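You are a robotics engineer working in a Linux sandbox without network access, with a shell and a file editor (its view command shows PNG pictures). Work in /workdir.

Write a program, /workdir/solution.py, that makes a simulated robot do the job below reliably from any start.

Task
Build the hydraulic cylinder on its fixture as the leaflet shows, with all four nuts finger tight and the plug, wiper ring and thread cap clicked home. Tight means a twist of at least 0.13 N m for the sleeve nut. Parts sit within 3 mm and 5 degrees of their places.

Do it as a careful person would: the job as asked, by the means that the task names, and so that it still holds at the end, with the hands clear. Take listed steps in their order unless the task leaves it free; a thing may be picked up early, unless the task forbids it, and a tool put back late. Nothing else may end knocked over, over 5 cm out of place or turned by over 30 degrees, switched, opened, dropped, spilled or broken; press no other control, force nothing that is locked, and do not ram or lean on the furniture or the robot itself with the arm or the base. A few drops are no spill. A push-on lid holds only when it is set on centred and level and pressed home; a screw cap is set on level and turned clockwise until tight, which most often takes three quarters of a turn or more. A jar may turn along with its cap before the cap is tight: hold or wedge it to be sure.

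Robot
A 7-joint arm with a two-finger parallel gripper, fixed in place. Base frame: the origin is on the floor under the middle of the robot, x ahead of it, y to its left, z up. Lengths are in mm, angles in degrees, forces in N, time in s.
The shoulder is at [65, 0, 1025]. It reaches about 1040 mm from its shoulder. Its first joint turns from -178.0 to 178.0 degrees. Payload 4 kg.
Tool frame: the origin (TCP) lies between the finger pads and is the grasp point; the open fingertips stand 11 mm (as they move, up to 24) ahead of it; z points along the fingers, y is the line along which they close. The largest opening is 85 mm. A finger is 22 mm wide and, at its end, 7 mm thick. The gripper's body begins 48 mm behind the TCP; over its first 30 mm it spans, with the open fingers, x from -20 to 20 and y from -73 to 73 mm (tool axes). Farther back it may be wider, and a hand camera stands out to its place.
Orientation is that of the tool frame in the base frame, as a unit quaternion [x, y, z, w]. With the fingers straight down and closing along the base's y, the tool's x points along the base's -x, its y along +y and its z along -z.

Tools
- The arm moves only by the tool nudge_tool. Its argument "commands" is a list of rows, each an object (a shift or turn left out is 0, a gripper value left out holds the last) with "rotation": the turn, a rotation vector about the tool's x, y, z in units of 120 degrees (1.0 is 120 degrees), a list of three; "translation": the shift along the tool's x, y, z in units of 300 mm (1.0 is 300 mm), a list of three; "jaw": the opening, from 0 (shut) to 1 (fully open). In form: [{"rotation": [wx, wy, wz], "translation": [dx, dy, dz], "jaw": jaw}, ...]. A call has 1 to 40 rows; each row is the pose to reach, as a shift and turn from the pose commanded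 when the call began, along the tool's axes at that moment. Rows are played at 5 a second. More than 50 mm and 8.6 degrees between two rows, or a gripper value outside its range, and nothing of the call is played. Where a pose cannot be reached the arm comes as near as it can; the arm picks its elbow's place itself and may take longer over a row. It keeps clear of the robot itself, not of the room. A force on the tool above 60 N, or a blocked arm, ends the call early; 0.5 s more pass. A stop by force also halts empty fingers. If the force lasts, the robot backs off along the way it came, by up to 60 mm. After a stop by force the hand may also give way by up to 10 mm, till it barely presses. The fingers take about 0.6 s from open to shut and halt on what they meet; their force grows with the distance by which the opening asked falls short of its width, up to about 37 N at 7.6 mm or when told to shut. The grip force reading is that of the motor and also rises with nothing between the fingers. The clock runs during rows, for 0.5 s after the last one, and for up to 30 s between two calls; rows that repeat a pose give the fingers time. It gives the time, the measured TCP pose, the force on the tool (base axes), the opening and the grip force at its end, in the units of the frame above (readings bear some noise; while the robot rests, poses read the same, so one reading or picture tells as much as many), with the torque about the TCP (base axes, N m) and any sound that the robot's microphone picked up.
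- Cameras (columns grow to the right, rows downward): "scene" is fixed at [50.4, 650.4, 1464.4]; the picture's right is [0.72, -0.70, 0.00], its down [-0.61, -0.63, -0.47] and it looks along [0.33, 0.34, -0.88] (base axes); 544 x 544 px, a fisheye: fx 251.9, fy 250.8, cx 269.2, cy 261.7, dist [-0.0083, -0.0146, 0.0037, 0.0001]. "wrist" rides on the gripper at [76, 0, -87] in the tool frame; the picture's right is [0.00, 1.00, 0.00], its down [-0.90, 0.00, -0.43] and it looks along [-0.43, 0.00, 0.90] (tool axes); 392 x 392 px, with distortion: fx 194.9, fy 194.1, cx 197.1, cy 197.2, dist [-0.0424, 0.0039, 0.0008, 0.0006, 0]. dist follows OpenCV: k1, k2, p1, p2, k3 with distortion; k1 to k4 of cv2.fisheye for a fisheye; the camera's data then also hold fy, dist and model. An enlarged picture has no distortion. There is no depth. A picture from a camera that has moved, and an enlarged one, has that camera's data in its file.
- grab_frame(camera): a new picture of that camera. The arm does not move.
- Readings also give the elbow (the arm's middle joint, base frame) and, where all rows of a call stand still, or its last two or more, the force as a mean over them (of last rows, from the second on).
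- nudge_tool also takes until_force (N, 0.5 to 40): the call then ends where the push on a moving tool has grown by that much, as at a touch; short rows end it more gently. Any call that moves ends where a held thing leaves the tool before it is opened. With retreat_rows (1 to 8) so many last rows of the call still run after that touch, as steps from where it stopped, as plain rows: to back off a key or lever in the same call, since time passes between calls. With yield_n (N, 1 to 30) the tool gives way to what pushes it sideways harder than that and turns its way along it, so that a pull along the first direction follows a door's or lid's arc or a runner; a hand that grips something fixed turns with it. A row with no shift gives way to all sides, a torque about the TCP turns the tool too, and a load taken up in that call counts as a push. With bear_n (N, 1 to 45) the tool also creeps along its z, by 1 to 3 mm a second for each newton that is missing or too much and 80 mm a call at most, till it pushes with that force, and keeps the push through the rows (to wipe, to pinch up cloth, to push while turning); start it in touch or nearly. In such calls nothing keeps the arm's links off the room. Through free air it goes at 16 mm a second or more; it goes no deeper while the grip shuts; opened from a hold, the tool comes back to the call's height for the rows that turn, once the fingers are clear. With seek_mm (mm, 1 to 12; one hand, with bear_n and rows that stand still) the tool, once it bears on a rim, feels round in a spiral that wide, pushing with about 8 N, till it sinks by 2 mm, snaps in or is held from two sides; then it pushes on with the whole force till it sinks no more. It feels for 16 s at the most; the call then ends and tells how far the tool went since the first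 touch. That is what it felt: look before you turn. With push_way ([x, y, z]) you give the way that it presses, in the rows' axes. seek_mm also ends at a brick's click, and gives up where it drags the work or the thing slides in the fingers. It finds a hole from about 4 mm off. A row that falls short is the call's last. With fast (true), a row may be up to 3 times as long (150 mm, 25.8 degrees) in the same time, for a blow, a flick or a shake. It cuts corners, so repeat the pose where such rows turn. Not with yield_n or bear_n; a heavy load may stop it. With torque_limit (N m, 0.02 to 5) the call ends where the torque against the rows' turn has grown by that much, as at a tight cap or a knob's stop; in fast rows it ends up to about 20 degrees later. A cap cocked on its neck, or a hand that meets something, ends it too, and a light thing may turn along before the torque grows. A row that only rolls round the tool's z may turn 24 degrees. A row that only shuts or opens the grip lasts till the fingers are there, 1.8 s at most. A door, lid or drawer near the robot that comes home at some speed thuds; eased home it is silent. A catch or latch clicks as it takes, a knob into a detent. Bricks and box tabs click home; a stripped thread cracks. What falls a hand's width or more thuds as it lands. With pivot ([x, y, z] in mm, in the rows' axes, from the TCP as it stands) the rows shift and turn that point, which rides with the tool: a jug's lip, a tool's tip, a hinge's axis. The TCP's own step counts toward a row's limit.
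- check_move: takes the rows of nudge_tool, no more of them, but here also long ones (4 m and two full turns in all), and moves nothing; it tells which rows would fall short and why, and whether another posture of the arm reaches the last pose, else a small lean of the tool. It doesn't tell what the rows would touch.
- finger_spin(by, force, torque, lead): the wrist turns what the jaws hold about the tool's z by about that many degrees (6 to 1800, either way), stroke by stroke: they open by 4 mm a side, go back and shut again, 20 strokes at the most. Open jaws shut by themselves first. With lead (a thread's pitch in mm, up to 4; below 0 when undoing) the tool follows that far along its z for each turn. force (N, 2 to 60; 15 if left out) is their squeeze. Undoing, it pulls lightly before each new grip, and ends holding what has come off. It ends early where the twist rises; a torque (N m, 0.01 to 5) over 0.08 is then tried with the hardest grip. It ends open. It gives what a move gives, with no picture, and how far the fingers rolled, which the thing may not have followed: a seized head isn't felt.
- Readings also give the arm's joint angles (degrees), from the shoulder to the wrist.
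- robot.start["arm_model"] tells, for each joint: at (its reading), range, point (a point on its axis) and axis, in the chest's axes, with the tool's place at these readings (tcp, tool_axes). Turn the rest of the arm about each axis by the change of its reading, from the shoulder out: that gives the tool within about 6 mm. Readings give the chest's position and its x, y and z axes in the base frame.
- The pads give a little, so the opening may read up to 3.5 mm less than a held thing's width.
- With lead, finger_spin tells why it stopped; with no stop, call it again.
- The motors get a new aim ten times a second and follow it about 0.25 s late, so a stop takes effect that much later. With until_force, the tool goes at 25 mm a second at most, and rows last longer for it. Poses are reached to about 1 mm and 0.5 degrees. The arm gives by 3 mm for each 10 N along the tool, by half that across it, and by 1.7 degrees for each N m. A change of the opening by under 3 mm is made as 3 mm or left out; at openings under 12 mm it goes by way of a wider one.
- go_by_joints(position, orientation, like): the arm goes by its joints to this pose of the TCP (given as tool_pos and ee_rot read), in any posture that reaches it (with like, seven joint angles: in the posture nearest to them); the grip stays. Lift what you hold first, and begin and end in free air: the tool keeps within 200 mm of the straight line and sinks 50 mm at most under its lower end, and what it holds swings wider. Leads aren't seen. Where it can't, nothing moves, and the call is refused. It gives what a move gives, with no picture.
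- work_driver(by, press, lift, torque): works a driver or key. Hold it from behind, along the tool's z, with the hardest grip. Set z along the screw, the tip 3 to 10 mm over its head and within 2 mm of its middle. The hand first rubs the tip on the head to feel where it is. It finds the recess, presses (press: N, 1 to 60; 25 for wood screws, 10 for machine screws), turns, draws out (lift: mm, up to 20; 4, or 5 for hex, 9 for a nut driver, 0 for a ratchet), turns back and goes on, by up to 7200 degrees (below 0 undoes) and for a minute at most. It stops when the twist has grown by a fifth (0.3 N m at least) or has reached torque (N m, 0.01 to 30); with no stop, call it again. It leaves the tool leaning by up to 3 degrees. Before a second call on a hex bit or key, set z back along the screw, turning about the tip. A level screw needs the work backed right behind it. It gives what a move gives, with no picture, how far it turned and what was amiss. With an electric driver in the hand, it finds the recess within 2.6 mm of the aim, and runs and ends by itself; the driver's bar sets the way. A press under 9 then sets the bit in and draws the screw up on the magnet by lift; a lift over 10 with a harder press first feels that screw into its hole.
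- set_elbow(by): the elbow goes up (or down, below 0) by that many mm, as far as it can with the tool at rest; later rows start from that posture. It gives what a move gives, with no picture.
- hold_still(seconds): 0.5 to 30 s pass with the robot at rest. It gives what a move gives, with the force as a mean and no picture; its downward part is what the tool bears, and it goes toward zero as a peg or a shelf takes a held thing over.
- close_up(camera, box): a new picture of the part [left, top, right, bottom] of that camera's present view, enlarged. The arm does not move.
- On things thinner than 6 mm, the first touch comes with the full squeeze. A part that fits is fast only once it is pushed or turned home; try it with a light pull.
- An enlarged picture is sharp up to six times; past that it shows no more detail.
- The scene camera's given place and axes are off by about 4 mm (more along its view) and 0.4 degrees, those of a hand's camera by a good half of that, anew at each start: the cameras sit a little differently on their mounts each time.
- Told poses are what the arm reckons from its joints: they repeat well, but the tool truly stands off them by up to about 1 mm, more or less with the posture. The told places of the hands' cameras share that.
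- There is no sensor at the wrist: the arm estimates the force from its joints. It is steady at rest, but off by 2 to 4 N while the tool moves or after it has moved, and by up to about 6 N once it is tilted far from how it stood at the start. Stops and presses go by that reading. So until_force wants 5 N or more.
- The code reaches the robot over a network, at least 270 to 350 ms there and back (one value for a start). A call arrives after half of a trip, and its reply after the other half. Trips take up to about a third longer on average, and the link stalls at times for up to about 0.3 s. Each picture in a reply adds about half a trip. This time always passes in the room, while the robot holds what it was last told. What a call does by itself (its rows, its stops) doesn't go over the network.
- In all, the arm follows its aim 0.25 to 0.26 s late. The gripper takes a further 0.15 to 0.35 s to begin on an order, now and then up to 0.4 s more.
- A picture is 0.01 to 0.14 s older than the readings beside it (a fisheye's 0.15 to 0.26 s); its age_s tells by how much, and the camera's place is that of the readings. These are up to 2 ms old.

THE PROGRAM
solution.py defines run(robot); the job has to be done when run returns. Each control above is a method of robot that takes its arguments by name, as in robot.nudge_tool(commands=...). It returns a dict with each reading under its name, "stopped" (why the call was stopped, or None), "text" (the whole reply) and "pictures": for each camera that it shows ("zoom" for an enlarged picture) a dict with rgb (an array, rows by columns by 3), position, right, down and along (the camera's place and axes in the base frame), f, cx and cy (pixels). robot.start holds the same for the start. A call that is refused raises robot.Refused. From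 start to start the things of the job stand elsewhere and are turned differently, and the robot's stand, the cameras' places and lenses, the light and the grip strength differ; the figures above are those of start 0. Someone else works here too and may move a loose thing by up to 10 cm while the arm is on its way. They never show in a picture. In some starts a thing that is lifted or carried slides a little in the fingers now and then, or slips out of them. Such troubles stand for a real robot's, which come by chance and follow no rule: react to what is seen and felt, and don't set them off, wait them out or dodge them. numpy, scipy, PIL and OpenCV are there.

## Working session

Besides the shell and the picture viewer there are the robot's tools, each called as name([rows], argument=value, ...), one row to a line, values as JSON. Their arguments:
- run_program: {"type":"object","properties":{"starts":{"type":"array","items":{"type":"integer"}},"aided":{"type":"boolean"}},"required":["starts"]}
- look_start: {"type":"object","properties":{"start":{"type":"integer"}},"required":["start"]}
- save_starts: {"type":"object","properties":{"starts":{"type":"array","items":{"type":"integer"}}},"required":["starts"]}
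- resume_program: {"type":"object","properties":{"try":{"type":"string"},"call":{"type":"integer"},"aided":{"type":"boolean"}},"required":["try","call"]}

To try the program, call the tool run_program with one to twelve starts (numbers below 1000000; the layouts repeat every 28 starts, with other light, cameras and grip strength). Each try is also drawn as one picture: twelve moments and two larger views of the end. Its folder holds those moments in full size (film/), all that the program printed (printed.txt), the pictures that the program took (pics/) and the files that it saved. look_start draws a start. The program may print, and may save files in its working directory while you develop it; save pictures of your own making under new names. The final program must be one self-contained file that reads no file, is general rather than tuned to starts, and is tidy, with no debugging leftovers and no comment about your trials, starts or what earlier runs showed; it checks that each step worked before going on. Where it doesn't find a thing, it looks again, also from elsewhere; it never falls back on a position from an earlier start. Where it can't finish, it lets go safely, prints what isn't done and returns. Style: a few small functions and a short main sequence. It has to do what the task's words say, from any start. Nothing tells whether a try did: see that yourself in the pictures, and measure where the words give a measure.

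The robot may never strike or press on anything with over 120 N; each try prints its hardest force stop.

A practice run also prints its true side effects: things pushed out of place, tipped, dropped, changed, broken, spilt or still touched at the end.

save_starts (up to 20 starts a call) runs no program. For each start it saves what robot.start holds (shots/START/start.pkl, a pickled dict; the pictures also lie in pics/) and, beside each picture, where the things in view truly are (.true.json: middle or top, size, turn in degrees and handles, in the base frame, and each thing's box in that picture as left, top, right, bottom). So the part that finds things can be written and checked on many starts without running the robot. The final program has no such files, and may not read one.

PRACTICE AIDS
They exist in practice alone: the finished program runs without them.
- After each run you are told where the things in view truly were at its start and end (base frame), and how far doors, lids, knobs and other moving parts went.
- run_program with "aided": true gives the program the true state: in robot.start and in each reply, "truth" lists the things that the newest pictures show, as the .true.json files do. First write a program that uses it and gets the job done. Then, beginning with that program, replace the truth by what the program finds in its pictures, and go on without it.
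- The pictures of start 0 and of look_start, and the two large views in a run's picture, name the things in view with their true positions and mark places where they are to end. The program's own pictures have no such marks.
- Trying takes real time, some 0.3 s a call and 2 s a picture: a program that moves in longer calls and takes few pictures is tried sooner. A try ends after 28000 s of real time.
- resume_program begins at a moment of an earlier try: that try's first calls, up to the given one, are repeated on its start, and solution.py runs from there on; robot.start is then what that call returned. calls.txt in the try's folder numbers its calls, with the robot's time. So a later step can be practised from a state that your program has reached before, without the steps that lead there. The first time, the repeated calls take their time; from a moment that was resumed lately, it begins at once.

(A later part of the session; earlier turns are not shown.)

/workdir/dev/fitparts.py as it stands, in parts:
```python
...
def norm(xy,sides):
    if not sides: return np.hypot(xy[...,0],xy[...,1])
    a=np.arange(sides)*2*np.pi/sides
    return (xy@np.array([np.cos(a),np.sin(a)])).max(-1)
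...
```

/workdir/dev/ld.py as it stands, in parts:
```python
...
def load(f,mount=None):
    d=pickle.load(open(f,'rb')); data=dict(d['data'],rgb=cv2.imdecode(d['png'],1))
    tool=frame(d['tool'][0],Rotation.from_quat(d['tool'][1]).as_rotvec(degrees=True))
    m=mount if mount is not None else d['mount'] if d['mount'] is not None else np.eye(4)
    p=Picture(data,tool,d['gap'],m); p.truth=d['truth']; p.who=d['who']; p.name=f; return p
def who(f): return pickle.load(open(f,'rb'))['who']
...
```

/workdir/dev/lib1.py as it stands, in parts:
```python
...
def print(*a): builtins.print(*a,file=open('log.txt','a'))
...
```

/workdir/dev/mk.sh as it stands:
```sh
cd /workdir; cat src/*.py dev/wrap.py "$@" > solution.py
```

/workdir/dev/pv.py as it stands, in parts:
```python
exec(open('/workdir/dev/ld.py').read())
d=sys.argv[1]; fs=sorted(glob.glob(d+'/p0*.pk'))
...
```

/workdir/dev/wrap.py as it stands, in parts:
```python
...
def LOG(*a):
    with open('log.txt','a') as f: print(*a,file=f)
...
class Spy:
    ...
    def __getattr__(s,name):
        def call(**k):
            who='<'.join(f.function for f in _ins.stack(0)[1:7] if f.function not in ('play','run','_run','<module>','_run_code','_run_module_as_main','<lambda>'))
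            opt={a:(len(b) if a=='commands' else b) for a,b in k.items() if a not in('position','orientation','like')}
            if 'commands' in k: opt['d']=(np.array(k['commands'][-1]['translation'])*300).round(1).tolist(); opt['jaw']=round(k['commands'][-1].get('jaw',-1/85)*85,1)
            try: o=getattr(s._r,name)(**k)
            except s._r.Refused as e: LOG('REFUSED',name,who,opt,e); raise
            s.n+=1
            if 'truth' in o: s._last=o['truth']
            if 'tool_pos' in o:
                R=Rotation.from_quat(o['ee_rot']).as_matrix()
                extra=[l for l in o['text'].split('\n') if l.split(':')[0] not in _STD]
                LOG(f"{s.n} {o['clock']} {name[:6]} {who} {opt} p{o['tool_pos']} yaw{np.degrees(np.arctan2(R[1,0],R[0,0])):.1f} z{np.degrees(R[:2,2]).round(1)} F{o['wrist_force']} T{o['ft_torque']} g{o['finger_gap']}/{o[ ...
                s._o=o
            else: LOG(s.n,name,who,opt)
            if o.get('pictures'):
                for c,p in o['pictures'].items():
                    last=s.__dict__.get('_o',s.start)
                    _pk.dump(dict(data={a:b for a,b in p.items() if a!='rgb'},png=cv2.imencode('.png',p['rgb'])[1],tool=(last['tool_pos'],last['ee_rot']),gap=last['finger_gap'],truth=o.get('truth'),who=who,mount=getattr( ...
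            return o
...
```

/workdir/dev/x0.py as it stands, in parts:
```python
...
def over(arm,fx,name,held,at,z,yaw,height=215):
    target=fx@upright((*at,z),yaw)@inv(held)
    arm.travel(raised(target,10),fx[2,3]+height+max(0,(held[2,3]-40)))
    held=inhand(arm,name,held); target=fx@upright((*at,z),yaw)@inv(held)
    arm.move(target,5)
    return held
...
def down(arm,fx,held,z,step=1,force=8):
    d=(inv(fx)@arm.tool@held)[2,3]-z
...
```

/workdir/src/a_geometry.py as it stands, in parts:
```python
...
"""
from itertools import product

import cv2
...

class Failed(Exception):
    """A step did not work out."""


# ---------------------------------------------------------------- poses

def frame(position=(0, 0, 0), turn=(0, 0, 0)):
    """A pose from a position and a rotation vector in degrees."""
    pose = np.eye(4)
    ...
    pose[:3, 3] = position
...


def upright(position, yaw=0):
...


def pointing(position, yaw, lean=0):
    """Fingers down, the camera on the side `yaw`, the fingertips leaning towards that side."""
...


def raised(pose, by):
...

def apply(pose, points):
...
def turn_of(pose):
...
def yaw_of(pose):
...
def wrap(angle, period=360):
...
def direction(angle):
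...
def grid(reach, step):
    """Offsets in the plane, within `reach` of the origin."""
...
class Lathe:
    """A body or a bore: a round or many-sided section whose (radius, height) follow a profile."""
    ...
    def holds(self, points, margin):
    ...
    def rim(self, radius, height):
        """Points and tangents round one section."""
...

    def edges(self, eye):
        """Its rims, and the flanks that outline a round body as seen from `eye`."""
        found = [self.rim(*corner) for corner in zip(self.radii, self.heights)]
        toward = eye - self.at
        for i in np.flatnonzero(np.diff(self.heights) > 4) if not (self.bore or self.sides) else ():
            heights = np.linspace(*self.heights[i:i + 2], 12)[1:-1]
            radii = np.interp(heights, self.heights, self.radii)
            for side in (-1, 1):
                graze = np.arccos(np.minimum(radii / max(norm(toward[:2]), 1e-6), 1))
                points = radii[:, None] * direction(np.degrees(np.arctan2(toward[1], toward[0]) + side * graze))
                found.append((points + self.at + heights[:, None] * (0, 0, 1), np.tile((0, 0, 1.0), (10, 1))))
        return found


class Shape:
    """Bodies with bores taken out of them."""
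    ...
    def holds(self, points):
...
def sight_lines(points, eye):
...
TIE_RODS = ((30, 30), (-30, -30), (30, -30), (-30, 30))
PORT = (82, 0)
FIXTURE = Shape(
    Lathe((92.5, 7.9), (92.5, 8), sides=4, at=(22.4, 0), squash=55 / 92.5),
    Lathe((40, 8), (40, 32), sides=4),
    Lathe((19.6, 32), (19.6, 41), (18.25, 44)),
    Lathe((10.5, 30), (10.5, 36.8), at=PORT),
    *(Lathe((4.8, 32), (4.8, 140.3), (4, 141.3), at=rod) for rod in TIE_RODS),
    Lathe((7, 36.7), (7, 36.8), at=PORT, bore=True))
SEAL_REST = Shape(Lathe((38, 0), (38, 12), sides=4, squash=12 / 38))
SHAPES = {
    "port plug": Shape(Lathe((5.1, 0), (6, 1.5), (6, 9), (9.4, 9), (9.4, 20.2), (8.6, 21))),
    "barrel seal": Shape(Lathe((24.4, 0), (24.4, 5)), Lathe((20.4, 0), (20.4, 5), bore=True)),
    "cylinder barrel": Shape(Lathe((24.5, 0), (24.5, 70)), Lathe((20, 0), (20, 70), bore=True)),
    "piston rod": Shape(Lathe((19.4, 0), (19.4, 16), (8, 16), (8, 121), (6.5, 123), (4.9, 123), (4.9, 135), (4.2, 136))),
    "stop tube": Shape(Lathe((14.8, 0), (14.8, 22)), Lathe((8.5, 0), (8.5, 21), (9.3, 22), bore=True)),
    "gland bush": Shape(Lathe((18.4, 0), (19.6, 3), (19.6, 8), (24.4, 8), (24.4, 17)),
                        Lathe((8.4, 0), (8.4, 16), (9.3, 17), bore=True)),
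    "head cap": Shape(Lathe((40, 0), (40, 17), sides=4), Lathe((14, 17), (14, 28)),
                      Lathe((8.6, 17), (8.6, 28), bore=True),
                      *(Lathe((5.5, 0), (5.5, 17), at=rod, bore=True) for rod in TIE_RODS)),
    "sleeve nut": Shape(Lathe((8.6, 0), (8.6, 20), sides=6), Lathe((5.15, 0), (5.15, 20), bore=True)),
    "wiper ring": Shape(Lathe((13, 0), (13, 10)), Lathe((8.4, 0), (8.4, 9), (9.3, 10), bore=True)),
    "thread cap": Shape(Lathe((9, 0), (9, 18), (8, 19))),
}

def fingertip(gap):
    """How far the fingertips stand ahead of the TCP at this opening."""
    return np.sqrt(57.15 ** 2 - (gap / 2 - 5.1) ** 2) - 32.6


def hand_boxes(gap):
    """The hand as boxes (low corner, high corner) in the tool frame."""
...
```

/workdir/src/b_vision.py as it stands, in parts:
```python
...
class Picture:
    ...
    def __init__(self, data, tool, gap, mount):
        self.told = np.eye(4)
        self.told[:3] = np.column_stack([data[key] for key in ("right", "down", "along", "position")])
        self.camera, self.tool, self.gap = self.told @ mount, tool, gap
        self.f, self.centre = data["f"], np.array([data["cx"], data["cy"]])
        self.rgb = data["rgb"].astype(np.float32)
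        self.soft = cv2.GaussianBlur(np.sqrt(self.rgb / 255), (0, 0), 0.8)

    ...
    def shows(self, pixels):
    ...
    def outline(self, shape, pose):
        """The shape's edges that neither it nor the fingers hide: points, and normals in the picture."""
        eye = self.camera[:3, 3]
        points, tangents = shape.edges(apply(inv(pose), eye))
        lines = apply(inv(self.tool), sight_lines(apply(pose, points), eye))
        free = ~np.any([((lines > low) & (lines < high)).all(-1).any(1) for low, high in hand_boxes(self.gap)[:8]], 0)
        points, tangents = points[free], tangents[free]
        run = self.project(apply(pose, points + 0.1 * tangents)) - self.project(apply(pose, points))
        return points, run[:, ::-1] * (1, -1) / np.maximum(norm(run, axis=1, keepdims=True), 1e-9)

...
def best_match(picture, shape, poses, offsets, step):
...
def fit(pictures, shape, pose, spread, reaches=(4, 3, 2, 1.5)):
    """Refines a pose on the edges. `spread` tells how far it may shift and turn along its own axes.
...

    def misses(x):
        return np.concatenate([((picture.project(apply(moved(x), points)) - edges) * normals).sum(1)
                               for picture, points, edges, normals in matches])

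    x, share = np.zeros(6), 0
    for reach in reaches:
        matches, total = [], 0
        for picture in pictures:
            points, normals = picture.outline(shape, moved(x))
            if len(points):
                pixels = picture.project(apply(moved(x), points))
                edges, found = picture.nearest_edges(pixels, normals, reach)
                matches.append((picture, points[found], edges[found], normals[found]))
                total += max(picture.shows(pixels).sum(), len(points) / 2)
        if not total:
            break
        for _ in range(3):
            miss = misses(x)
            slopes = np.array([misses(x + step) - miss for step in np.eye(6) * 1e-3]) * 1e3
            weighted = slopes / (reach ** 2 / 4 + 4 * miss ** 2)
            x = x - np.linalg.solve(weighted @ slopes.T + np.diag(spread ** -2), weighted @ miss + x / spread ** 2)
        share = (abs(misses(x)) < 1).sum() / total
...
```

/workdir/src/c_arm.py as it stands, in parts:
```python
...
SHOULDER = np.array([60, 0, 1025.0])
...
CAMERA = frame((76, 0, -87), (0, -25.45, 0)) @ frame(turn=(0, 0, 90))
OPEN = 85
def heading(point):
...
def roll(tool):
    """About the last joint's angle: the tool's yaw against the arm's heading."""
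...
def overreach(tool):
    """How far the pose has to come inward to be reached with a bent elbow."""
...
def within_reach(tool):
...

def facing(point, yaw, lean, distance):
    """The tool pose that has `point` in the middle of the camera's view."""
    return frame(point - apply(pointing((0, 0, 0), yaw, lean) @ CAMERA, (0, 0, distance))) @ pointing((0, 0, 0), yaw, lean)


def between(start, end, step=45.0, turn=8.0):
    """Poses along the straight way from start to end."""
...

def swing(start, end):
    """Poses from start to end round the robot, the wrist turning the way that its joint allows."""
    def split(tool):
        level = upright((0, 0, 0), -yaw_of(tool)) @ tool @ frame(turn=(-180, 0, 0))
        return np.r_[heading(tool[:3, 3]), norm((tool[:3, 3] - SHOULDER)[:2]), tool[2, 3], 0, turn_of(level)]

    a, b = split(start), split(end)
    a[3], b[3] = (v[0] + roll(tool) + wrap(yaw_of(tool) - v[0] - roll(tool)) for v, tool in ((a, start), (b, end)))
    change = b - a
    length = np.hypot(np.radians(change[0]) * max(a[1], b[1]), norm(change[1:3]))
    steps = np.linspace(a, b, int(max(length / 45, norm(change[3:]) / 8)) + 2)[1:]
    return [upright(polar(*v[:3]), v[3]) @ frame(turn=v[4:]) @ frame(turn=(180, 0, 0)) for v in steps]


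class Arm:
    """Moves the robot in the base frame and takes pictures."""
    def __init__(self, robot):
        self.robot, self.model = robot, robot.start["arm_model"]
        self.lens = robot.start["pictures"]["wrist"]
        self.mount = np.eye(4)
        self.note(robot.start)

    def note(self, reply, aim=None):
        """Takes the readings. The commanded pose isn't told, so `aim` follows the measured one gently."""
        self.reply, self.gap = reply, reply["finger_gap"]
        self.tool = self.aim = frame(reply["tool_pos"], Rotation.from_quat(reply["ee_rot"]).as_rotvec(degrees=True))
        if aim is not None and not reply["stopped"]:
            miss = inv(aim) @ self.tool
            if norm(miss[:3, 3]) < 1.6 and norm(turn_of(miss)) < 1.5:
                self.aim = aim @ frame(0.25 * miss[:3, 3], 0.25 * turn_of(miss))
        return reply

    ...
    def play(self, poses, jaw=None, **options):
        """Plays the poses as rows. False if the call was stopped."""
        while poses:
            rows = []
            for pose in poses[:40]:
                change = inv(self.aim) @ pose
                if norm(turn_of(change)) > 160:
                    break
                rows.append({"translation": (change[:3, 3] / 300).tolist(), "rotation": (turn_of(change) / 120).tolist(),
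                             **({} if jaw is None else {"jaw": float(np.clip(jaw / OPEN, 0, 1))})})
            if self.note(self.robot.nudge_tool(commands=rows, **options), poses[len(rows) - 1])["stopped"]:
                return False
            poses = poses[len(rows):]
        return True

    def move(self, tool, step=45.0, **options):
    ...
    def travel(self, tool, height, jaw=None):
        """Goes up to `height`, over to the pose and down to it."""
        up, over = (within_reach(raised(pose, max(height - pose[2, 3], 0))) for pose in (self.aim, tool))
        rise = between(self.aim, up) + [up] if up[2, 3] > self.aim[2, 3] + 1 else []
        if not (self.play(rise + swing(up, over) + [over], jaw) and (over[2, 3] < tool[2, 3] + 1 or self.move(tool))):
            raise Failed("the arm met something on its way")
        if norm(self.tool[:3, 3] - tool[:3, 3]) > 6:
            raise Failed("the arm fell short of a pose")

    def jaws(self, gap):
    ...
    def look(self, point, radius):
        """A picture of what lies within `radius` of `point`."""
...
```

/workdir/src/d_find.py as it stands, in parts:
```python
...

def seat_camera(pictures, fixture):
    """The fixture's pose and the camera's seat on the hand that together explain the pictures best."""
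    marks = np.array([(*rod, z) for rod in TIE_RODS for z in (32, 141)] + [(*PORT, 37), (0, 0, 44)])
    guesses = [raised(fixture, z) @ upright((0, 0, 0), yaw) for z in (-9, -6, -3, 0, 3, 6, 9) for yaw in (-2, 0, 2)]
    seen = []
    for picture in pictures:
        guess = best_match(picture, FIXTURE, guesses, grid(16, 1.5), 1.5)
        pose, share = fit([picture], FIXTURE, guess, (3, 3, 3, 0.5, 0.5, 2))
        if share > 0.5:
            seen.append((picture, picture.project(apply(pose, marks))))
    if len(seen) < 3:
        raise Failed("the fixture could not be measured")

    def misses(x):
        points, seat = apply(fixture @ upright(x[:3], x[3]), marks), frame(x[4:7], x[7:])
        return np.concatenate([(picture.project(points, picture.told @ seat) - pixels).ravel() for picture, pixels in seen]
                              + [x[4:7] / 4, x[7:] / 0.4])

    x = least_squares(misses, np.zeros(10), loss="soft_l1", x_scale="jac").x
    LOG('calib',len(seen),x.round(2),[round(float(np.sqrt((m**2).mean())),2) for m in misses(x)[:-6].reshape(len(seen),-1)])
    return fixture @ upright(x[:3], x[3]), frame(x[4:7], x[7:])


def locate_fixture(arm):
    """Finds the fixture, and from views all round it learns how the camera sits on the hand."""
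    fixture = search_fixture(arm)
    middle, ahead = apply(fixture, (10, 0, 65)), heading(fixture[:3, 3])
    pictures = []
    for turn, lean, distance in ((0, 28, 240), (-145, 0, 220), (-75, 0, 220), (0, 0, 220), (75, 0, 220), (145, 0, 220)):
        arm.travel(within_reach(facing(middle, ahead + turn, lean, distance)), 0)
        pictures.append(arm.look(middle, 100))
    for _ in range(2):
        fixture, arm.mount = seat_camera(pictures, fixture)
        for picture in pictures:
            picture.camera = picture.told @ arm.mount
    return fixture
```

View /workdir/v/a.png

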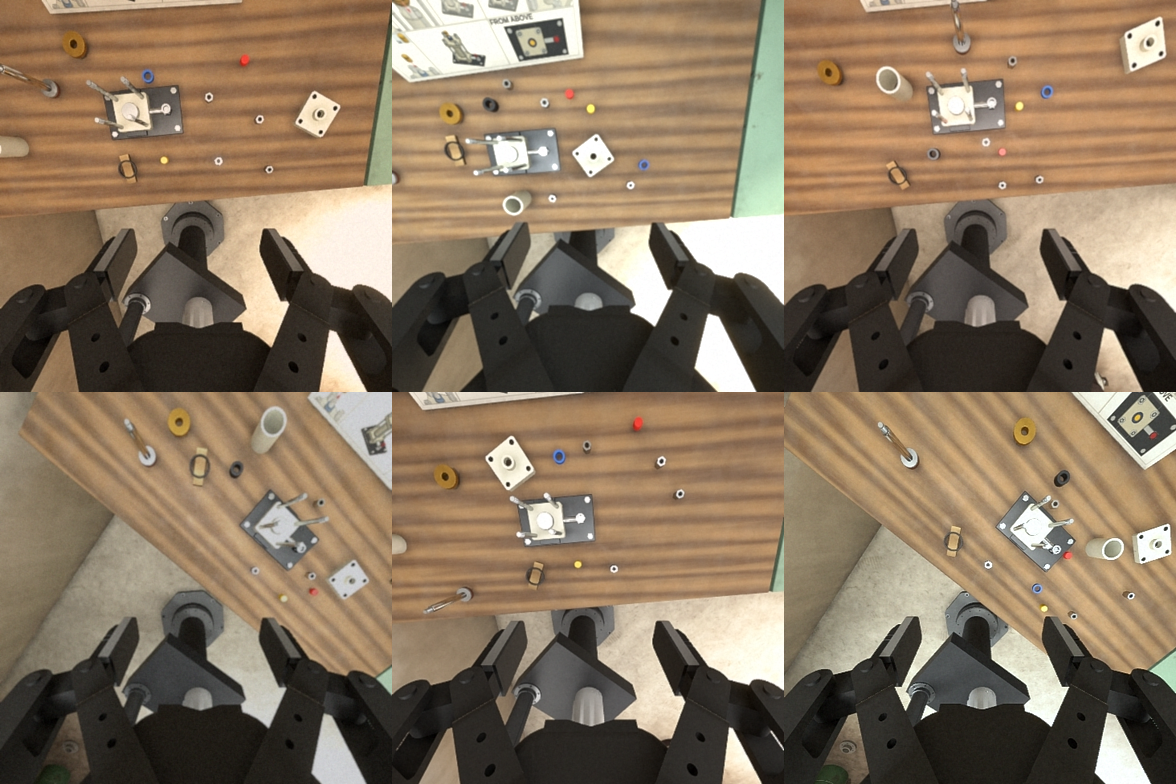

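```bash
cd /workdir; python3 - <<'E'
s=open('src/a_geometry.py').read()
s=s.replace("from itertools import product\n","from dataclasses import dataclass\nfrom itertools import product\n")
s=s.replace('''class Failed(Exception):
    """A step did not work out."""
''','''class Failed(Exception):
    """A step did not work out."""


class Lost(Failed):
    """A part is not where it should be, in the fingers or on the bench."""
''')
s=s.replace('''    def edges(self, eye):
        """Points and tangents of the edges that the shape''','''    def hull(self):
        """Points all over the outside."""
        return np.vstack([lathe.rim(np.interp(z, lathe.heights, lathe.radii), z)[0][::2]
                          for lathe in self.lathes if not lathe.bore
                          for z in np.r_[np.arange(lathe.heights[0], lathe.heights[-1], 8), lathe.heights]])

    def edges(self, eye):
        """Points and tangents of the edges that the shape''')
s=s.replace('''SEAL_REST = Shape(Lathe((38, 0), (38, 12), sides=4, squash=12 / 38))
''','')
s=s.replace("Lathe((40, 0), (40, 17), sides=4), Lathe((14, 17), (14, 28))","Lathe((40, 0), (40, 16.5), sides=4), Lathe((14, 16.5), (14, 28))").replace("Lathe((8.6, 17), (8.6, 28), bore=True)","Lathe((8.6, 16.5), (8.6, 28), bore=True)").replace("Lathe((5.5, 0), (5.5, 17), at=rod","Lathe((5.5, 0), (5.5, 16.5), at=rod")
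s=s.replace('''def fingertip(gap):''','''@dataclass(eq=False)
class Part:
    name: str
    pose: np.ndarray
    score: float = 1

    @property
    def shape(self):
        return SHAPES[self.name]

    @property
    def position(self):
        return self.pose[:3, 3]


def fingertip(gap):''')
open('src/a_geometry.py','w').write(s)

s=open('src/b_vision.py').read()
s=s.replace("self.camera, self.tool, self.gap = self.told @ mount, tool, gap","self.camera, self.tool, self.gap, self.others = self.told @ mount, tool, gap, []")
s=s.replace('''        """The shape's edges that neither it nor the fingers hide: points, and normals in the picture."""''','''        """The shape's edges that neither it, other parts nor the fingers hide: points, and normals in the picture."""''')
s=s.replace('''        lines = apply(inv(self.tool), sight_lines(apply(pose, points), eye))
        free = ~np.any([((lines > low) & (lines < high)).all(-1).any(1) for low, high in hand_boxes(self.gap)[:8]], 0)
        points, tangents = points[free], tangents[free]
''','''        lines = sight_lines(apply(pose, points), eye)
        local = apply(inv(self.tool), lines)
        hidden = [((local > low) & (local < high)).all(-1) for low, high in hand_boxes(self.gap)[:8]]
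        hidden += [part.shape.holds(apply(inv(part.pose), lines)) for part in self.others if part.shape is not shape]
        free = ~np.any(hidden, (0, 2))
        points, tangents = points[free], tangents[free]
''')
s=s.replace("total += max(picture.shows(pixels).sum(), len(points) / 2)","total += max(picture.shows(pixels).sum(), 25)")
open('src/b_vision.py','w').write(s)

s=open('src/c_arm.py').read()
s=s.replace('''def facing(point, yaw, lean, distance):
    """The tool pose that has `point` in the middle of the camera's view."""
    return frame(point - apply(pointing((0, 0, 0), yaw, lean) @ CAMERA, (0, 0, distance))) @ pointing((0, 0, 0), yaw, lean)
''','''def facing(point, yaw, lean, distance, above=0):
    """The tool pose from which the camera sees `point` so many degrees above the picture's middle."""
    tool = pointing((0, 0, 0), yaw, lean)
    return frame(point - apply(tool @ CAMERA @ frame(turn=(above, 0, 0)), (0, 0, distance))) @ tool
''')
s=s.replace('''def swing(start, end):''','''def swing(start, end, wrist):''')
s=s.replace('''the wrist turning the way that its joint allows."""''','''turning the way that the last joint, now at `wrist`, allows."""''')
s=s.replace('''    a[3], b[3] = (v[0] + roll(tool) + wrap(yaw_of(tool) - v[0] - roll(tool)) for v, tool in ((a, start), (b, end)))
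''','''    for values, tool, joint in ((a, start, wrist), (b, end, roll(end))):
        values[3] = values[0] + joint + wrap(yaw_of(tool) - values[0] - joint)
''')
s=s.replace("swing(up, over)",'swing(up, over, self.reply["joint angles"][6])')
s=s.replace('''            poses = poses[len(rows):]
''','''            done, poses = poses[len(rows) - 1], poses[len(rows):]
            if poses and norm(turn_of(inv(done) @ self.aim)) + norm(done[:3, 3] - self.aim[:3, 3]) > 0.5:
                poses = between(self.aim, poses[0]) + poses[1:]
''')
s=s.replace('''        if not (self.play(rise + swing(up, over, self.reply["joint angles"][6]) + [over], jaw) and (over[2, 3] < tool[2, 3] + 1 or self.move(tool))):
            raise Failed("the arm met something on its way")
        if norm(self.tool[:3, 3] - tool[:3, 3]) > 6:
            raise Failed("the arm fell short of a pose")
''','''        sink = between(over, tool) if over[2, 3] > tool[2, 3] + 1 else []
        if not self.play(rise + swing(up, over, self.reply["joint angles"][6]) + [over] + sink, jaw):
            raise (Lost if "left the tool" in self.reply["stopped"] else Failed)(self.reply["stopped"])
        if norm(self.tool[:3, 3] - tool[:3, 3]) > 8:
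            raise Failed("the arm fell short of a pose")

    def shift(self, height, step=20.0, **options):
        """Goes straight up or down."""
        return self.move(within_reach(raised(self.aim, height)), step, **options)
''')
open('src/c_arm.py','w').write(s)

s=open('src/d_find.py').read()
s=s.replace("def seat_camera(pictures, fixture):","def seat_camera(pictures, fixture, height_spread):")
s=s.replace("+ [x[4:7] / 4, x[7:] / 0.4])","+ [x[2:3] / height_spread, x[4:7] / 4, x[7:] / 0.4])").replace("misses(x)[:-6]","misses(x)[:-7]")
s=s.replace('''    return fixture @ upright(x[:3], x[3]), frame(x[4:7], x[7:])
''','''    for picture in pictures:
        picture.camera = picture.told @ frame(x[4:7], x[7:])
    return fixture @ upright(x[:3], x[3]), frame(x[4:7], x[7:])
''')
a=s.index("    for _ in range(2):\n        fixture, arm.mount")
s=s[:a]+'''    fixture, arm.mount = seat_camera(pictures, fixture, 10)
    spigot = pointing(apply(fixture, (0, 0, 44 + fingertip(0))), yaw_of(fixture) + 90)
    arm.travel(raised(spigot, 5), fixture[2, 3] + 180, jaw=0)
    arm.shift(-16, 1.5, until_force=8)
    felt = arm.tool[2, 3] - spigot[2, 3]
    arm.shift(30)
    fixture, arm.mount = seat_camera(pictures, *((raised(fixture, felt), 0.02) if abs(felt) < 3 else (fixture, 10)))
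    return fixture
'''
open('src/d_find.py','w').write(s)
E
cat > src/e_bench.py <<'E'


# ---------------------------------------------------------------- the bench

class Bench:
    """The fixture, the parts fitted to it and the loose ones round it."""

    def __init__(self, arm):
        self.arm, self.fixture = arm, locate_fixture(arm)
        self.level = self.fixture[2, 3]
        self.loose, self.fitted, self.rests, self.surveys = [], [], [], 0
        self.known_spots = [apply(self.fixture, FIXTURE.hull())]
        self.survey()

    def free_height(self, part=None):
        """The height at which the TCP passes over everything, with this part in the fingers."""
        tallest = max([FIXTURE.height] + [other.position[2] - self.level + other.shape.height for other in self.fitted])
        return self.level + tallest + 14 + max(26, 0 if part is None else self.arm.tool[2, 3] - part.position[2])

    def inspect(self, point, radius, distance, turn=0):
        """Looks at a patch of the bench from above and notes the parts on it."""
        views = (facing(point, heading(point) + turn, lean, distance, 14) for lean in range(10, 56, 5))
        view = next((view for view in views if overreach(view) < 0), None)
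        if view is None or norm((view[:3, 3] - SHOULDER)[:2]) < 200:
            return []
        self.arm.travel(raised(view, max(self.free_height() - view[2, 3], 0)), self.free_height(), OPEN)
        found = spot_parts(self.arm.look(point, radius), self.fixture, self.fitted)
        self.loose = [old for old in self.loose if all(norm(old.position - new.position) > 15 for new in found)] + found
        self.known_spots += [part.position for part in found]
        self.rests += [part.position for part in found if part.name == "barrel seal" and part.position[2] > self.level + 6]
        return found

    def survey(self):
        """Looks the whole bench over; each further time from other places."""
        columns = (-300, 20, 340) if self.surveys % 2 == 0 else (-460, -140, 180, 500)
        for x, y in [(x, -125) for x in columns] + [(x, 125) for x in columns[::-1]]:
            self.inspect(apply(self.fixture, (x, y, 10)), 185, 470, (0, 0, 25, -25)[self.surveys % 4])
        self.surveys += 1

    def find(self, name):
        """A loose part of this name, freshly seen from close by."""
        for _ in range(10):
            known = [part for part in self.loose if part.name == name]
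            if not known:
                self.survey()
                continue
            last = max(known, key=lambda part: part.score)
            self.loose.remove(last)
            found = [part for part in self.inspect(last.position, 125, 330) if part.name == name]
            if found:
                return min(found, key=lambda part: norm(part.position - last.position))
        raise Failed(f"the {name} was not found")

    def obstacles(self, part, near):
        """Points on what stands round `near`, other than the part. The leaflet leans behind all parts."""
        points = [apply(self.fixture, FIXTURE.hull())]
        points += [apply(other.pose, other.shape.hull()) for other in self.loose + self.fitted if other is not part]
        x, y, _ = apply(inv(self.fixture), near)
        across, up = (values.ravel() for values in np.meshgrid(np.arange(-180, 181, 12), np.arange(0, 290, 10)))
        points.append(apply(self.fixture, np.c_[x + across, max(225, y + part.shape.radius + 18) + 0.26 * up, up]))
        points = np.vstack(points)
        return points[norm((points - near)[:, :2], axis=1) < 240]

    def free_spots(self):
        """Places between the things seen, so surely on the bench, the roomiest first."""
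        outline = cv2.convexHull(np.vstack(self.known_spots)[:, :2].astype(np.float32))
        spots = apply(self.fixture, grid(450, 20))
        spots = spots[[cv2.pointPolygonTest(outline, spot[:2].tolist(), False) > 0 for spot in spots]]
        spots = spots[abs(norm((spots - SHOULDER)[:, :2], axis=1) - 530) < 110]
        taken = [apply(self.fixture, FIXTURE.hull())] + [apply(part.pose, part.shape.hull()) for part in self.loose]
        taken = np.vstack(taken + [rest + 40 * direction(np.arange(0, 360, 30)) for rest in self.rests])
        return spots[np.argsort([-norm((taken - spot)[:, :2], axis=1).min() for spot in spots])]
E
cat > src/f_handle.py <<'E'


# ---------------------------------------------------------------- handling

@dataclass
class Grip:
    width: float        # of the part between the pads
    tips: float         # height of the fingertips above the part's foot
    aside: float = 0    # from the part's axis to the middle of the grip
    flats: int = 0      # pads on flats repeat after so many degrees

    @property
    def opening(self):
        return self.width + (9 if self.aside else 13)


GRIPS = {
    "port plug": Grip(18.8, 10.5), "barrel seal": Grip(7.6, 0.7, aside=20.6), "cylinder barrel": Grip(48.6, 46),
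    "piston rod": Grip(15.8, 92), "stop tube": Grip(29.3, 11), "gland bush": Grip(48.8, 9.5),
    "head cap": Grip(28, 18), "sleeve nut": Grip(17, 8.5, flats=60), "wiper ring": Grip(25.7, 1.8),
    "thread cap": Grip(18, 5),
}


def grasp_pose(part, yaw, lean, side):
    grip, angle = GRIPS[part.name], np.radians(lean)
    height = max(grip.tips + 6, min(grip.tips, 1.5) + 6 * np.cos(angle) + 10 * np.sin(angle))
    return pointing(part.position + (0, 0, height), yaw, lean) @ frame((0, side * grip.aside, 6 - fingertip(grip.width)))


def clearance(tool, part, points):
    """The least room between the hand and the points, on its way down to `tool` and up again."""
    grip = GRIPS[part.name]
    boxes = hand_boxes(grip.opening)
    if overreach(raised(tool, part.shape.height - grip.tips + 8)) > 0 or abs(roll(tool)) > 150:
        return -np.inf
    room = np.inf
    for height in (0, 45, 90):
        local = apply(inv(within_reach(raised(tool, height))), points)[:, None]
        room = min(room, norm(np.maximum(np.maximum(boxes[:, 0] - local, local - boxes[:, 1]), 0), axis=2).min(initial=99))
    return room


def plan_grasp(bench, part):
    """The best way to take the part: upright if reach and room allow, else leaning."""
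    grip, ahead, points = GRIPS[part.name], heading(part.position), bench.obstacles(part, part.position)
    yaws = yaw_of(part.pose) + 90 + np.arange(0, 360, grip.flats or 15)
    best, best_merit = None, -np.inf
    for lean in (0, 8, 16, 24, 32, 40):
        for yaw, side in product(yaws, (1, -1) if grip.aside else (0,)):
            turn = abs(wrap(yaw - ahead))
            if lean and turn > 65:
                continue
            tool = grasp_pose(part, yaw, lean, side)
            merit = min(clearance(tool, part, points), 12) - turn / 100 - (5 + lean / 20 if lean else 0)
            if merit > best_merit:
                best, best_merit = (yaw, lean, side), merit
        if best_merit > 6:
            break
    if best is None or clearance(grasp_pose(part, *best), part, points) < 1.5:
        raise Failed(f"there is no room to take the {part.name}")
    LOG('    plan',part.name,np.round(best),round(best_merit,1))
    return best


def sight(picture, part, reach):
    """The pose of an upright part within `reach` of where it is thought to be, and the share of its outline found."""
    turns = (-8, -4, 0, 4, 8) if any(lathe.sides for lathe in part.shape.lathes) else (0,)
    guess = best_match(picture, part.shape, [part.pose @ upright((0, 0, 0), turn) for turn in turns], grid(reach, 0.6), 0.6)
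    return fit([picture], part.shape, guess, (1, 1, 0.05, 0.01, 0.01, 3))


def look_at(arm, part, margin=12):
    return arm.look(apply(part.pose, (0, 0, part.shape.height / 2)), part.shape.radius + part.shape.height / 3 + margin)


def take(bench, part):
    """Lifts the part. Returns its pose in the tool frame."""
    arm, grip = bench.arm, GRIPS[part.name]
    yaw, lean, side = plan_grasp(bench, part)
    hover = max(part.shape.height - grip.tips + 12, 55)
    arm.travel(within_reach(raised(grasp_pose(part, yaw, lean, side), hover)), bench.free_height(), grip.opening)
    pose, share = sight(look_at(arm, part), part, 6)
    LOG('    sight',part.name,(inv(part.pose)@pose)[:3,3].round(1).tolist(),round(share,2))
    if share < 0.4:
        raise Lost(f"the {part.name} has been moved")
    yaw, part.pose = yaw + wrap(yaw_of(pose) - yaw_of(part.pose)), pose
    tool = grasp_pose(part, yaw, lean, side)
    path = [within_reach(raised(tool, height)) for height in np.r_[np.arange(hover, 8, -10), 6, 3, 0]]
    if not arm.play(path, until_force=12) or arm.tool[2, 3] > tool[2, 3] + 3:
        raise Lost(f"the fingers did not get down to the {part.name}")
    arm.jaws(0)
    if abs(arm.gap - grip.width) > 3:
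        raise Lost(f"the fingers did not close on the {part.name}")
    held = inv(arm.tool) @ part.pose
    held[1, 3] = -side * grip.aside
    bench.loose.remove(part)
    look_at(arm,part)
    arm.play([within_reach(raised(arm.aim, height)) for height in (3, 8, 16, 28, 42, 60)])
    check_grip(arm, part, held)
    return held


def check_grip(arm, part, held):
    part.pose = arm.tool @ held
    if arm.gap < GRIPS[part.name].width - 3.5:
        raise Lost(f"the {part.name} slipped out")


def put_down(bench, part, held):
    """Stands the held part on a free place within easy reach."""
    arm = bench.arm
    check_grip(arm, part, held)
    turn = yaw_of(part.pose) - heading(part.position)
    for spot, extra in product(bench.free_spots()[:30], (0, 30, -30)):
        place = upright(spot, heading(spot) + turn + extra)
        if clearance(place @ inv(held), part, bench.obstacles(part, spot)) > 10:
            break
    else:
        raise Failed(f"there is no room to put the {part.name} down")
    arm.travel(raised(place, 22) @ inv(held), bench.free_height(part))
    look_at(arm,Part(part.name,arm.tool@held))
    arm.shift(-30, 1.5, until_force=6)
    check_grip(arm, part, held)
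    LOG('    put',(inv(place)@part.pose)[:3,3].round(1).tolist())
    let_go(arm, part)
    part.pose = place
    bench.loose.append(part)


def let_go(arm, part):
    arm.jaws(GRIPS[part.name].opening - 4)
    arm.play([within_reach(raised(arm.aim, height)) for height in (3, 8, 16, 28, 42, 60)])


def fetch(bench, name):
    """Takes the part with upright fingers; one that needs a leaning hand is first stood nearer."""
    for _ in range(3):
        part = bench.find(name)
        held = take(bench, part)
        if held[2, 2] < -0.998:
            return part, held
        put_down(bench, part, held)
    raise Failed(f"the {name} can't be taken upright")
E
cat > src/g_build.py <<'E'


# ---------------------------------------------------------------- fitting

def bring_over(bench, name, at, entry):
    """Fetches the part and holds it just above the height `entry`, over the place `at` of the fixture."""
    arm = bench.arm
    part, held = fetch(bench, name)
    turn = yaw_of(pointing((0, 0, 0), 90) @ held)
    place = upright((*at, entry + 4), 90 * round(turn / 90) if name == "head cap" else turn)
    arm.travel(raised(bench.fixture, 12) @ place @ inv(held), bench.free_height(part))
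    check_grip(arm, part, held)
    picture = arm.look(apply(bench.fixture, (*at, entry)), 70)
    picture.others = bench.fitted + [part]
    fixture, share = fit([picture], FIXTURE, bench.fixture, (1, 1, 0.05, 0.01, 0.01, 0.1))
    LOG('    refit',name,(inv(bench.fixture)@fixture)[:3,3].round(2).tolist(),round(share,2))
    HELD(arm,bench,part,held)
    if share < 0.4 or norm((fixture - bench.fixture)[:3, 3]) > 2:
        fixture = bench.fixture
    arm.move(fixture @ place @ inv(held), 5)
    return part, held


def lower(bench, part, held, slow, floor, force=8):
    """Lowers the held part, slowly from the height `slow` on, till it bears or is at `floor`. Returns its height."""
    arm = bench.arm

    def height():
        check_grip(arm, part, held)
        return part.position[2] - bench.level

    if height() - slow < 3 or arm.shift(slow - height(), 4, until_force=force):
        arm.shift(floor - height(), 1.2, until_force=force)
    LOG('    lowered',part.name,(inv(bench.fixture)@arm.tool@held)[:3,3].round(1).tolist())
    return height()


def thread_on(bench, part, held, entry, depth):
    """Lowers the part `depth` past the rim at `entry`; where it lands on the rim, it tries again a little aside."""
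    arm, start = bench.arm, bench.arm.aim
    for offset in sorted(grid(3, 1.2), key=norm):
        arm.move(frame(offset) @ start, 3)
        if lower(bench, part, held, entry + 4, entry - depth - 6) < entry - depth + 1:
            return
        arm.shift(start[2, 3] - arm.aim[2, 3], 3)
    raise Failed(f"the {part.name} does not go in")


def press(bench, part, gap, click):
    """Presses on the part's top with the fingertips till it clicks, or else till it is down on its seat."""
    arm = bench.arm
    top = pointing(apply(part.pose, (0, 0, part.shape.height + fingertip(gap))), yaw_of(bench.fixture) + 90)
    arm.travel(raised(top, 30), 0, gap)
    arm.shift(-16)
    idle, heard = arm.reply["wrist_force"][2], False
    arm.shift(-22, 1.5, until_force=6)
    for _ in range(25):
        heard = heard or arm.clicked
        push, proud = arm.reply["wrist_force"][2] - idle, arm.tool[2, 3] - top[2, 3]
        LOG('    press',round(push,1),round(proud,1),heard)
        if push > 50 or push > 12 and (heard if click else proud < 1.2):
            break
        arm.play([raised(arm.aim, -1.5), raised(arm.aim, -3)])
    arm.shift(25 + push)
    if proud > 2 or click and not heard:
        raise Failed(f"the {part.name} did not go home")


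def settle(bench, part, at, seat):
    """Lets go, and notes the part as fitted."""
    let_go(bench.arm, part)
    part.pose = bench.fixture @ upright((*at, seat), yaw_of(part.pose) - yaw_of(bench.fixture))
    bench.fitted.append(part)


def verify(bench, part):
    """Checks in a picture that the part sits in its place."""
    arm = bench.arm
    picture = look_at(arm, part)
    picture.others = bench.fitted
    guesses = [raised(part.pose, height) for height in np.arange(-2, 12)]
    pose, share = fit([picture], part.shape, best_match(picture, part.shape, guesses, grid(0, 1), 1), (0.3, 0.3, 2, 0.5, 0.5, 2))
    LOG('    verify',part.name,(inv(part.pose)@pose)[:3,3].round(1).tolist(),turn_of(inv(part.pose)@pose).round(1).tolist(),round(share,2))
    TRUE(arm,bench,part)


def fit_part(bench, name, at, entry, release, seat, press_gap=None, click=False):
    arm = bench.arm
    part, held = bring_over(bench, name, at, entry)
    arm.clicked = False
    if entry - release > 4:
        thread_on(bench, part, held, entry, min(entry - release - 2, 6))
    reached = lower(bench, part, held, release + 5, release - (0 if release > seat + 1 and name != "barrel seal" else 7))
    if reached > release + 4:
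        raise Failed(f"the {name} is stuck")
    settle(bench, part, at, seat)
    if press_gap is not None:
        press(bench, part, press_gap, click)
    verify(bench, part)


def spin(bench, degrees, **options):
    arm = bench.arm
    reply = arm.note(arm.robot.finger_spin(by=degrees, lead=1.5, **options))
    return reply


def start_nut(bench, at):
    arm = bench.arm
    part, held = bring_over(bench, "sleeve nut", at, 141)
    lower(bench, part, held, 145, 132, force=6)
    spin(bench, 1560)
    part.pose = arm.tool @ held
    settle(bench, part, at, 133.5)
    verify(bench, part)
    return part


def tighten(bench, nut):
    arm, grip = bench.arm, GRIPS["sleeve nut"]
    ahead = heading(nut.position)
    arm.travel(raised(grasp_pose(nut, ahead, 0, 0), 45), bench.free_height(), grip.opening - 4)
    picture = look_at(arm, nut)
    guesses = [raised(nut.pose, z) @ upright((0, 0, 0), turn) for z in (-1, 0, 1, 2) for turn in range(0, 60, 5)]
    pose, share = fit([picture], nut.shape, best_match(picture, nut.shape, guesses, grid(1, 0.5), 0.5), (0.3, 0.3, 1, 0.1, 0.1, 3))
    LOG('    nut',(inv(bench.fixture)@pose)[:3,3].round(1).tolist(),round(share,2))
    tool = grasp_pose(nut, ahead + wrap(yaw_of(pose) + 90 - ahead, 60), 0, 0)
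    arm.move(raised(tool, 20))
    arm.move(tool, 4, until_force=10)
    reply = spin(bench, 900, torque=0.3)
    arm.shift(50)
    TRUE(arm,bench,nut)
    return reply["fingers rolled"]


def fit_nuts(bench):
    nuts = [start_nut(bench, rod) for rod in TIE_RODS]
    for _ in range(2):
        for nut in nuts:
            tighten(bench, nut)


def build(robot):
    bench = Bench(Arm(robot))
    fit_part(bench, "port plug", PORT, 37, 29.5, 28, 0, True)
    fit_part(bench, "barrel seal", (0, 0), 45, 44, 32, 40.5)
    fit_part(bench, "cylinder barrel", (0, 0), 44, 37, 37)
    fit_part(bench, "piston rod", (0, 0), 107, 44, 44)
    fit_part(bench, "stop tube", (0, 0), 180, 99, 60)
    fit_part(bench, "gland bush", (0, 0), 180, 103, 99, 22)
    fit_part(bench, "head cap", (0, 0), 180, 116, 116)
    fit_nuts(bench)
    fit_part(bench, "wiper ring", (0, 0), 180, 145.5, 144, 18.5, True)
    fit_part(bench, "thread cap", (0, 0), 180, 168, 166.5, 0, True)
    bench.arm.shift(80)
E
python3 - <<'E'
s=open('/workdir/src/c_arm.py').read()
s=s.replace('self.mount = np.eye(4)\n','self.mount, self.clicked = np.eye(4), False\n')
s=s.replace('''        self.reply, self.gap = reply, reply["finger_gap"]
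''','''        self.reply, self.gap = reply, reply["finger_gap"]
        for sound in re.findall("snap|click|pop", str(reply.get("heard"))):
            self.clicked = sound != "pop"
''')
open('/workdir/src/c_arm.py','w').write(s)
s=open('/workdir/src/a_geometry.py').read()
s=s.replace("from dataclasses import","import re\nfrom dataclasses import")
open('/workdir/src/a_geometry.py','w').write(s)
E
cat > dev/aid.py <<'E'
def truth_pose(t,level):
    return upright((t['centre'][0],t['centre'][1],t['centre'][2]-SHAPES[t['name']].height/2),t['yaw'])
def TRUE(arm,bench,part):
    for t in arm.robot._last or []:
        p=apply(inv(bench.fixture),t['centre'])
        if t['name'] in SHAPES and norm(p[:2])<100 and p[2]>30 and (t['name']==part.name or t['tilt']>1): LOG('    TRUE',t['name'],(p-(0,0,SHAPES[t['name']].height/2)).round(1).tolist(),'tilt',t['tilt'],t['foot_top_z'])
def HELD(arm,bench,part,held):
    look_at(arm,part)
    for t in arm.robot._last or []:
        if t['name']==part.name and norm(t['centre']-part.position)<100:
            LOG('    HELD',part.name,(apply(inv(arm.tool),t['centre'])-apply(held,(0,0,part.shape.height/2))).round(1).tolist(),'tilt',t['tilt'])
def retrying(fn):
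    def g(bench,*a,**k):
        for i in range(4):
            try: return fn(bench,*a,**k)
            except Lost as e:
                LOG('    LOST',e); print('lost:',e)
                bench.arm.move(bench.arm.aim); bench.arm.shift(30)
        raise Failed('lost too often')
    return g
bring_over=retrying(bring_over)
_take=take
def take(bench,part):
    p0=part.pose.copy()
    try: return _take(bench,part)
    except Lost:
        if part not in bench.loose: bench.loose.append(Part(part.name,p0))
        raise
E
cat > dev/oracle.py <<'E'
def spot_parts(picture,fixture,fitted):
    out=[]
    for t in SPY._last or []:
        if t['name'] in SHAPES and t['foot_top_z'][0]<755 and t['tilt']<5:
            p=truth_pose(t,0); p[2,3]=fixture[2,3]+(12 if t['foot_top_z'][0]>748 else 0)
            out.append(Part(t['name'],p))
    return out
E
cat > dev/main.py <<'E'
def run(robot):
    global SPY
    SPY=Spy(robot)
    try: build(SPY); print('DONE')
    except Failed as e: LOG('FAILED',e); print('FAILED',e)
E
python3 - <<'E'
s=open('/workdir/dev/wrap.py').read()
s=s.replace("mount=getattr(s.__dict__.get('arm'),'mount',None))","mount=getattr(s.__dict__.get('arm'),'mount',None),fixture=getattr(s.__dict__.get('bench'),'fixture',None),fitted=[(p.name,p.pose) for p in getattr(s.__dict__.get('bench'),'fitted',[])])")
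s+='''_bench_init=Bench.__init__
def _binit(self,arm): arm.robot.bench=self; _bench_init(self,arm); LOG('    FIX',self.fixture[:3,3].round(2).tolist(),round(yaw_of(self.fixture),2),arm.mount[:3,3].round(2).tolist(),turn_of(arm.mount).round(2).tolist())
Bench.__init__=_binit
'''
open('/workdir/dev/wrap.py','w').write(s)
s=open('/workdir/dev/ld.py').read()
s=s.replace("p.name=f; return p","p.name=f; p.fixture=d.get('fixture'); p.fitted=[Part(*x) for x in d.get('fitted',[])]; return p")
s+="\ndef LOG(*a): pass\n"
open('/workdir/dev/ld.py','w').write(s)
E
sh dev/mk.sh dev/aid.py dev/oracle.py dev/main.py; python3 -c "import solution"
```

```text
(no output)
```

run_program(starts=[28], aided=true)

```text
start 28: the program ran to its end; ended at 416 s after 225 calls; force stops 0; side effects: cy head is still touched; picture: runs/021_start28/film.png
truly, at the start (base frame, mm): barrel seal middle [330.0, 515.0, 754.0], turned -65.0 degrees; cylinder barrel middle [332.0, 683.0, 775.0], turned 36.0 degrees; piston rod middle [197.0, 617.0, 808.0], turned 124.0 degrees; stop tube middle [255.0, 545.0, 751.0], turned 169.0 degrees; gland bush middle [372.0, 759.0, 749.0], turned 56.0 degrees; head cap middle [598.0, 245.0, 754.0], turned -108.0 degrees; sleeve nut middle [448.0, 356.0, 750.0], turned 174.0 degrees; sleeve nut middle [507.0, 283.0, 750.0], turned 103.0 degrees; sleeve nut middle [718.0, 238.0, 750.0], turned -11.0 degrees; sleeve nut middle [346.0, 320.0, 750.0], turned 151.0 degrees; wiper ring middle [415.0, 508.0, 745.0], turned -113.0 degrees; port plug middle [736.0, 301.0, 750.0], turned 11.0 degrees; thread cap middle [461.0, 203.0, 749.0], turned 43.0 degrees
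truly, at the end (base frame, mm): barrel seal middle [495.0, 439.0, 774.0], turned -75.0 degrees; cylinder barrel middle [495.0, 439.0, 812.0], turned 13.0 degrees; piston rod middle [495.0, 439.0, 852.0], turned 90.0 degrees; gland bush middle [496.0, 439.0, 847.0], turned 31.0 degrees; head cap middle [495.0, 438.0, 878.0], turned -135.0 degrees; sleeve nut middle [448.0, 356.0, 750.0], turned 174.0 degrees; sleeve nut middle [507.0, 283.0, 750.0], turned 103.0 degrees; sleeve nut middle [346.0, 320.0, 750.0], turned 151.0 degrees; wiper ring middle [415.0, 508.0, 745.0], turned -113.0 degrees; port plug middle [553.0, 381.0, 779.0], turned 31.0 degrees; thread cap middle [461.0, 203.0, 749.0], turned 43.0 degrees; seal rest middle [330.0, 515.0, 746.0], turned -65.0 degrees; cylinder leaflet middle [706.0, 630.0, 873.0], turned -34.0 degrees
FAILED the head cap is stuck
```

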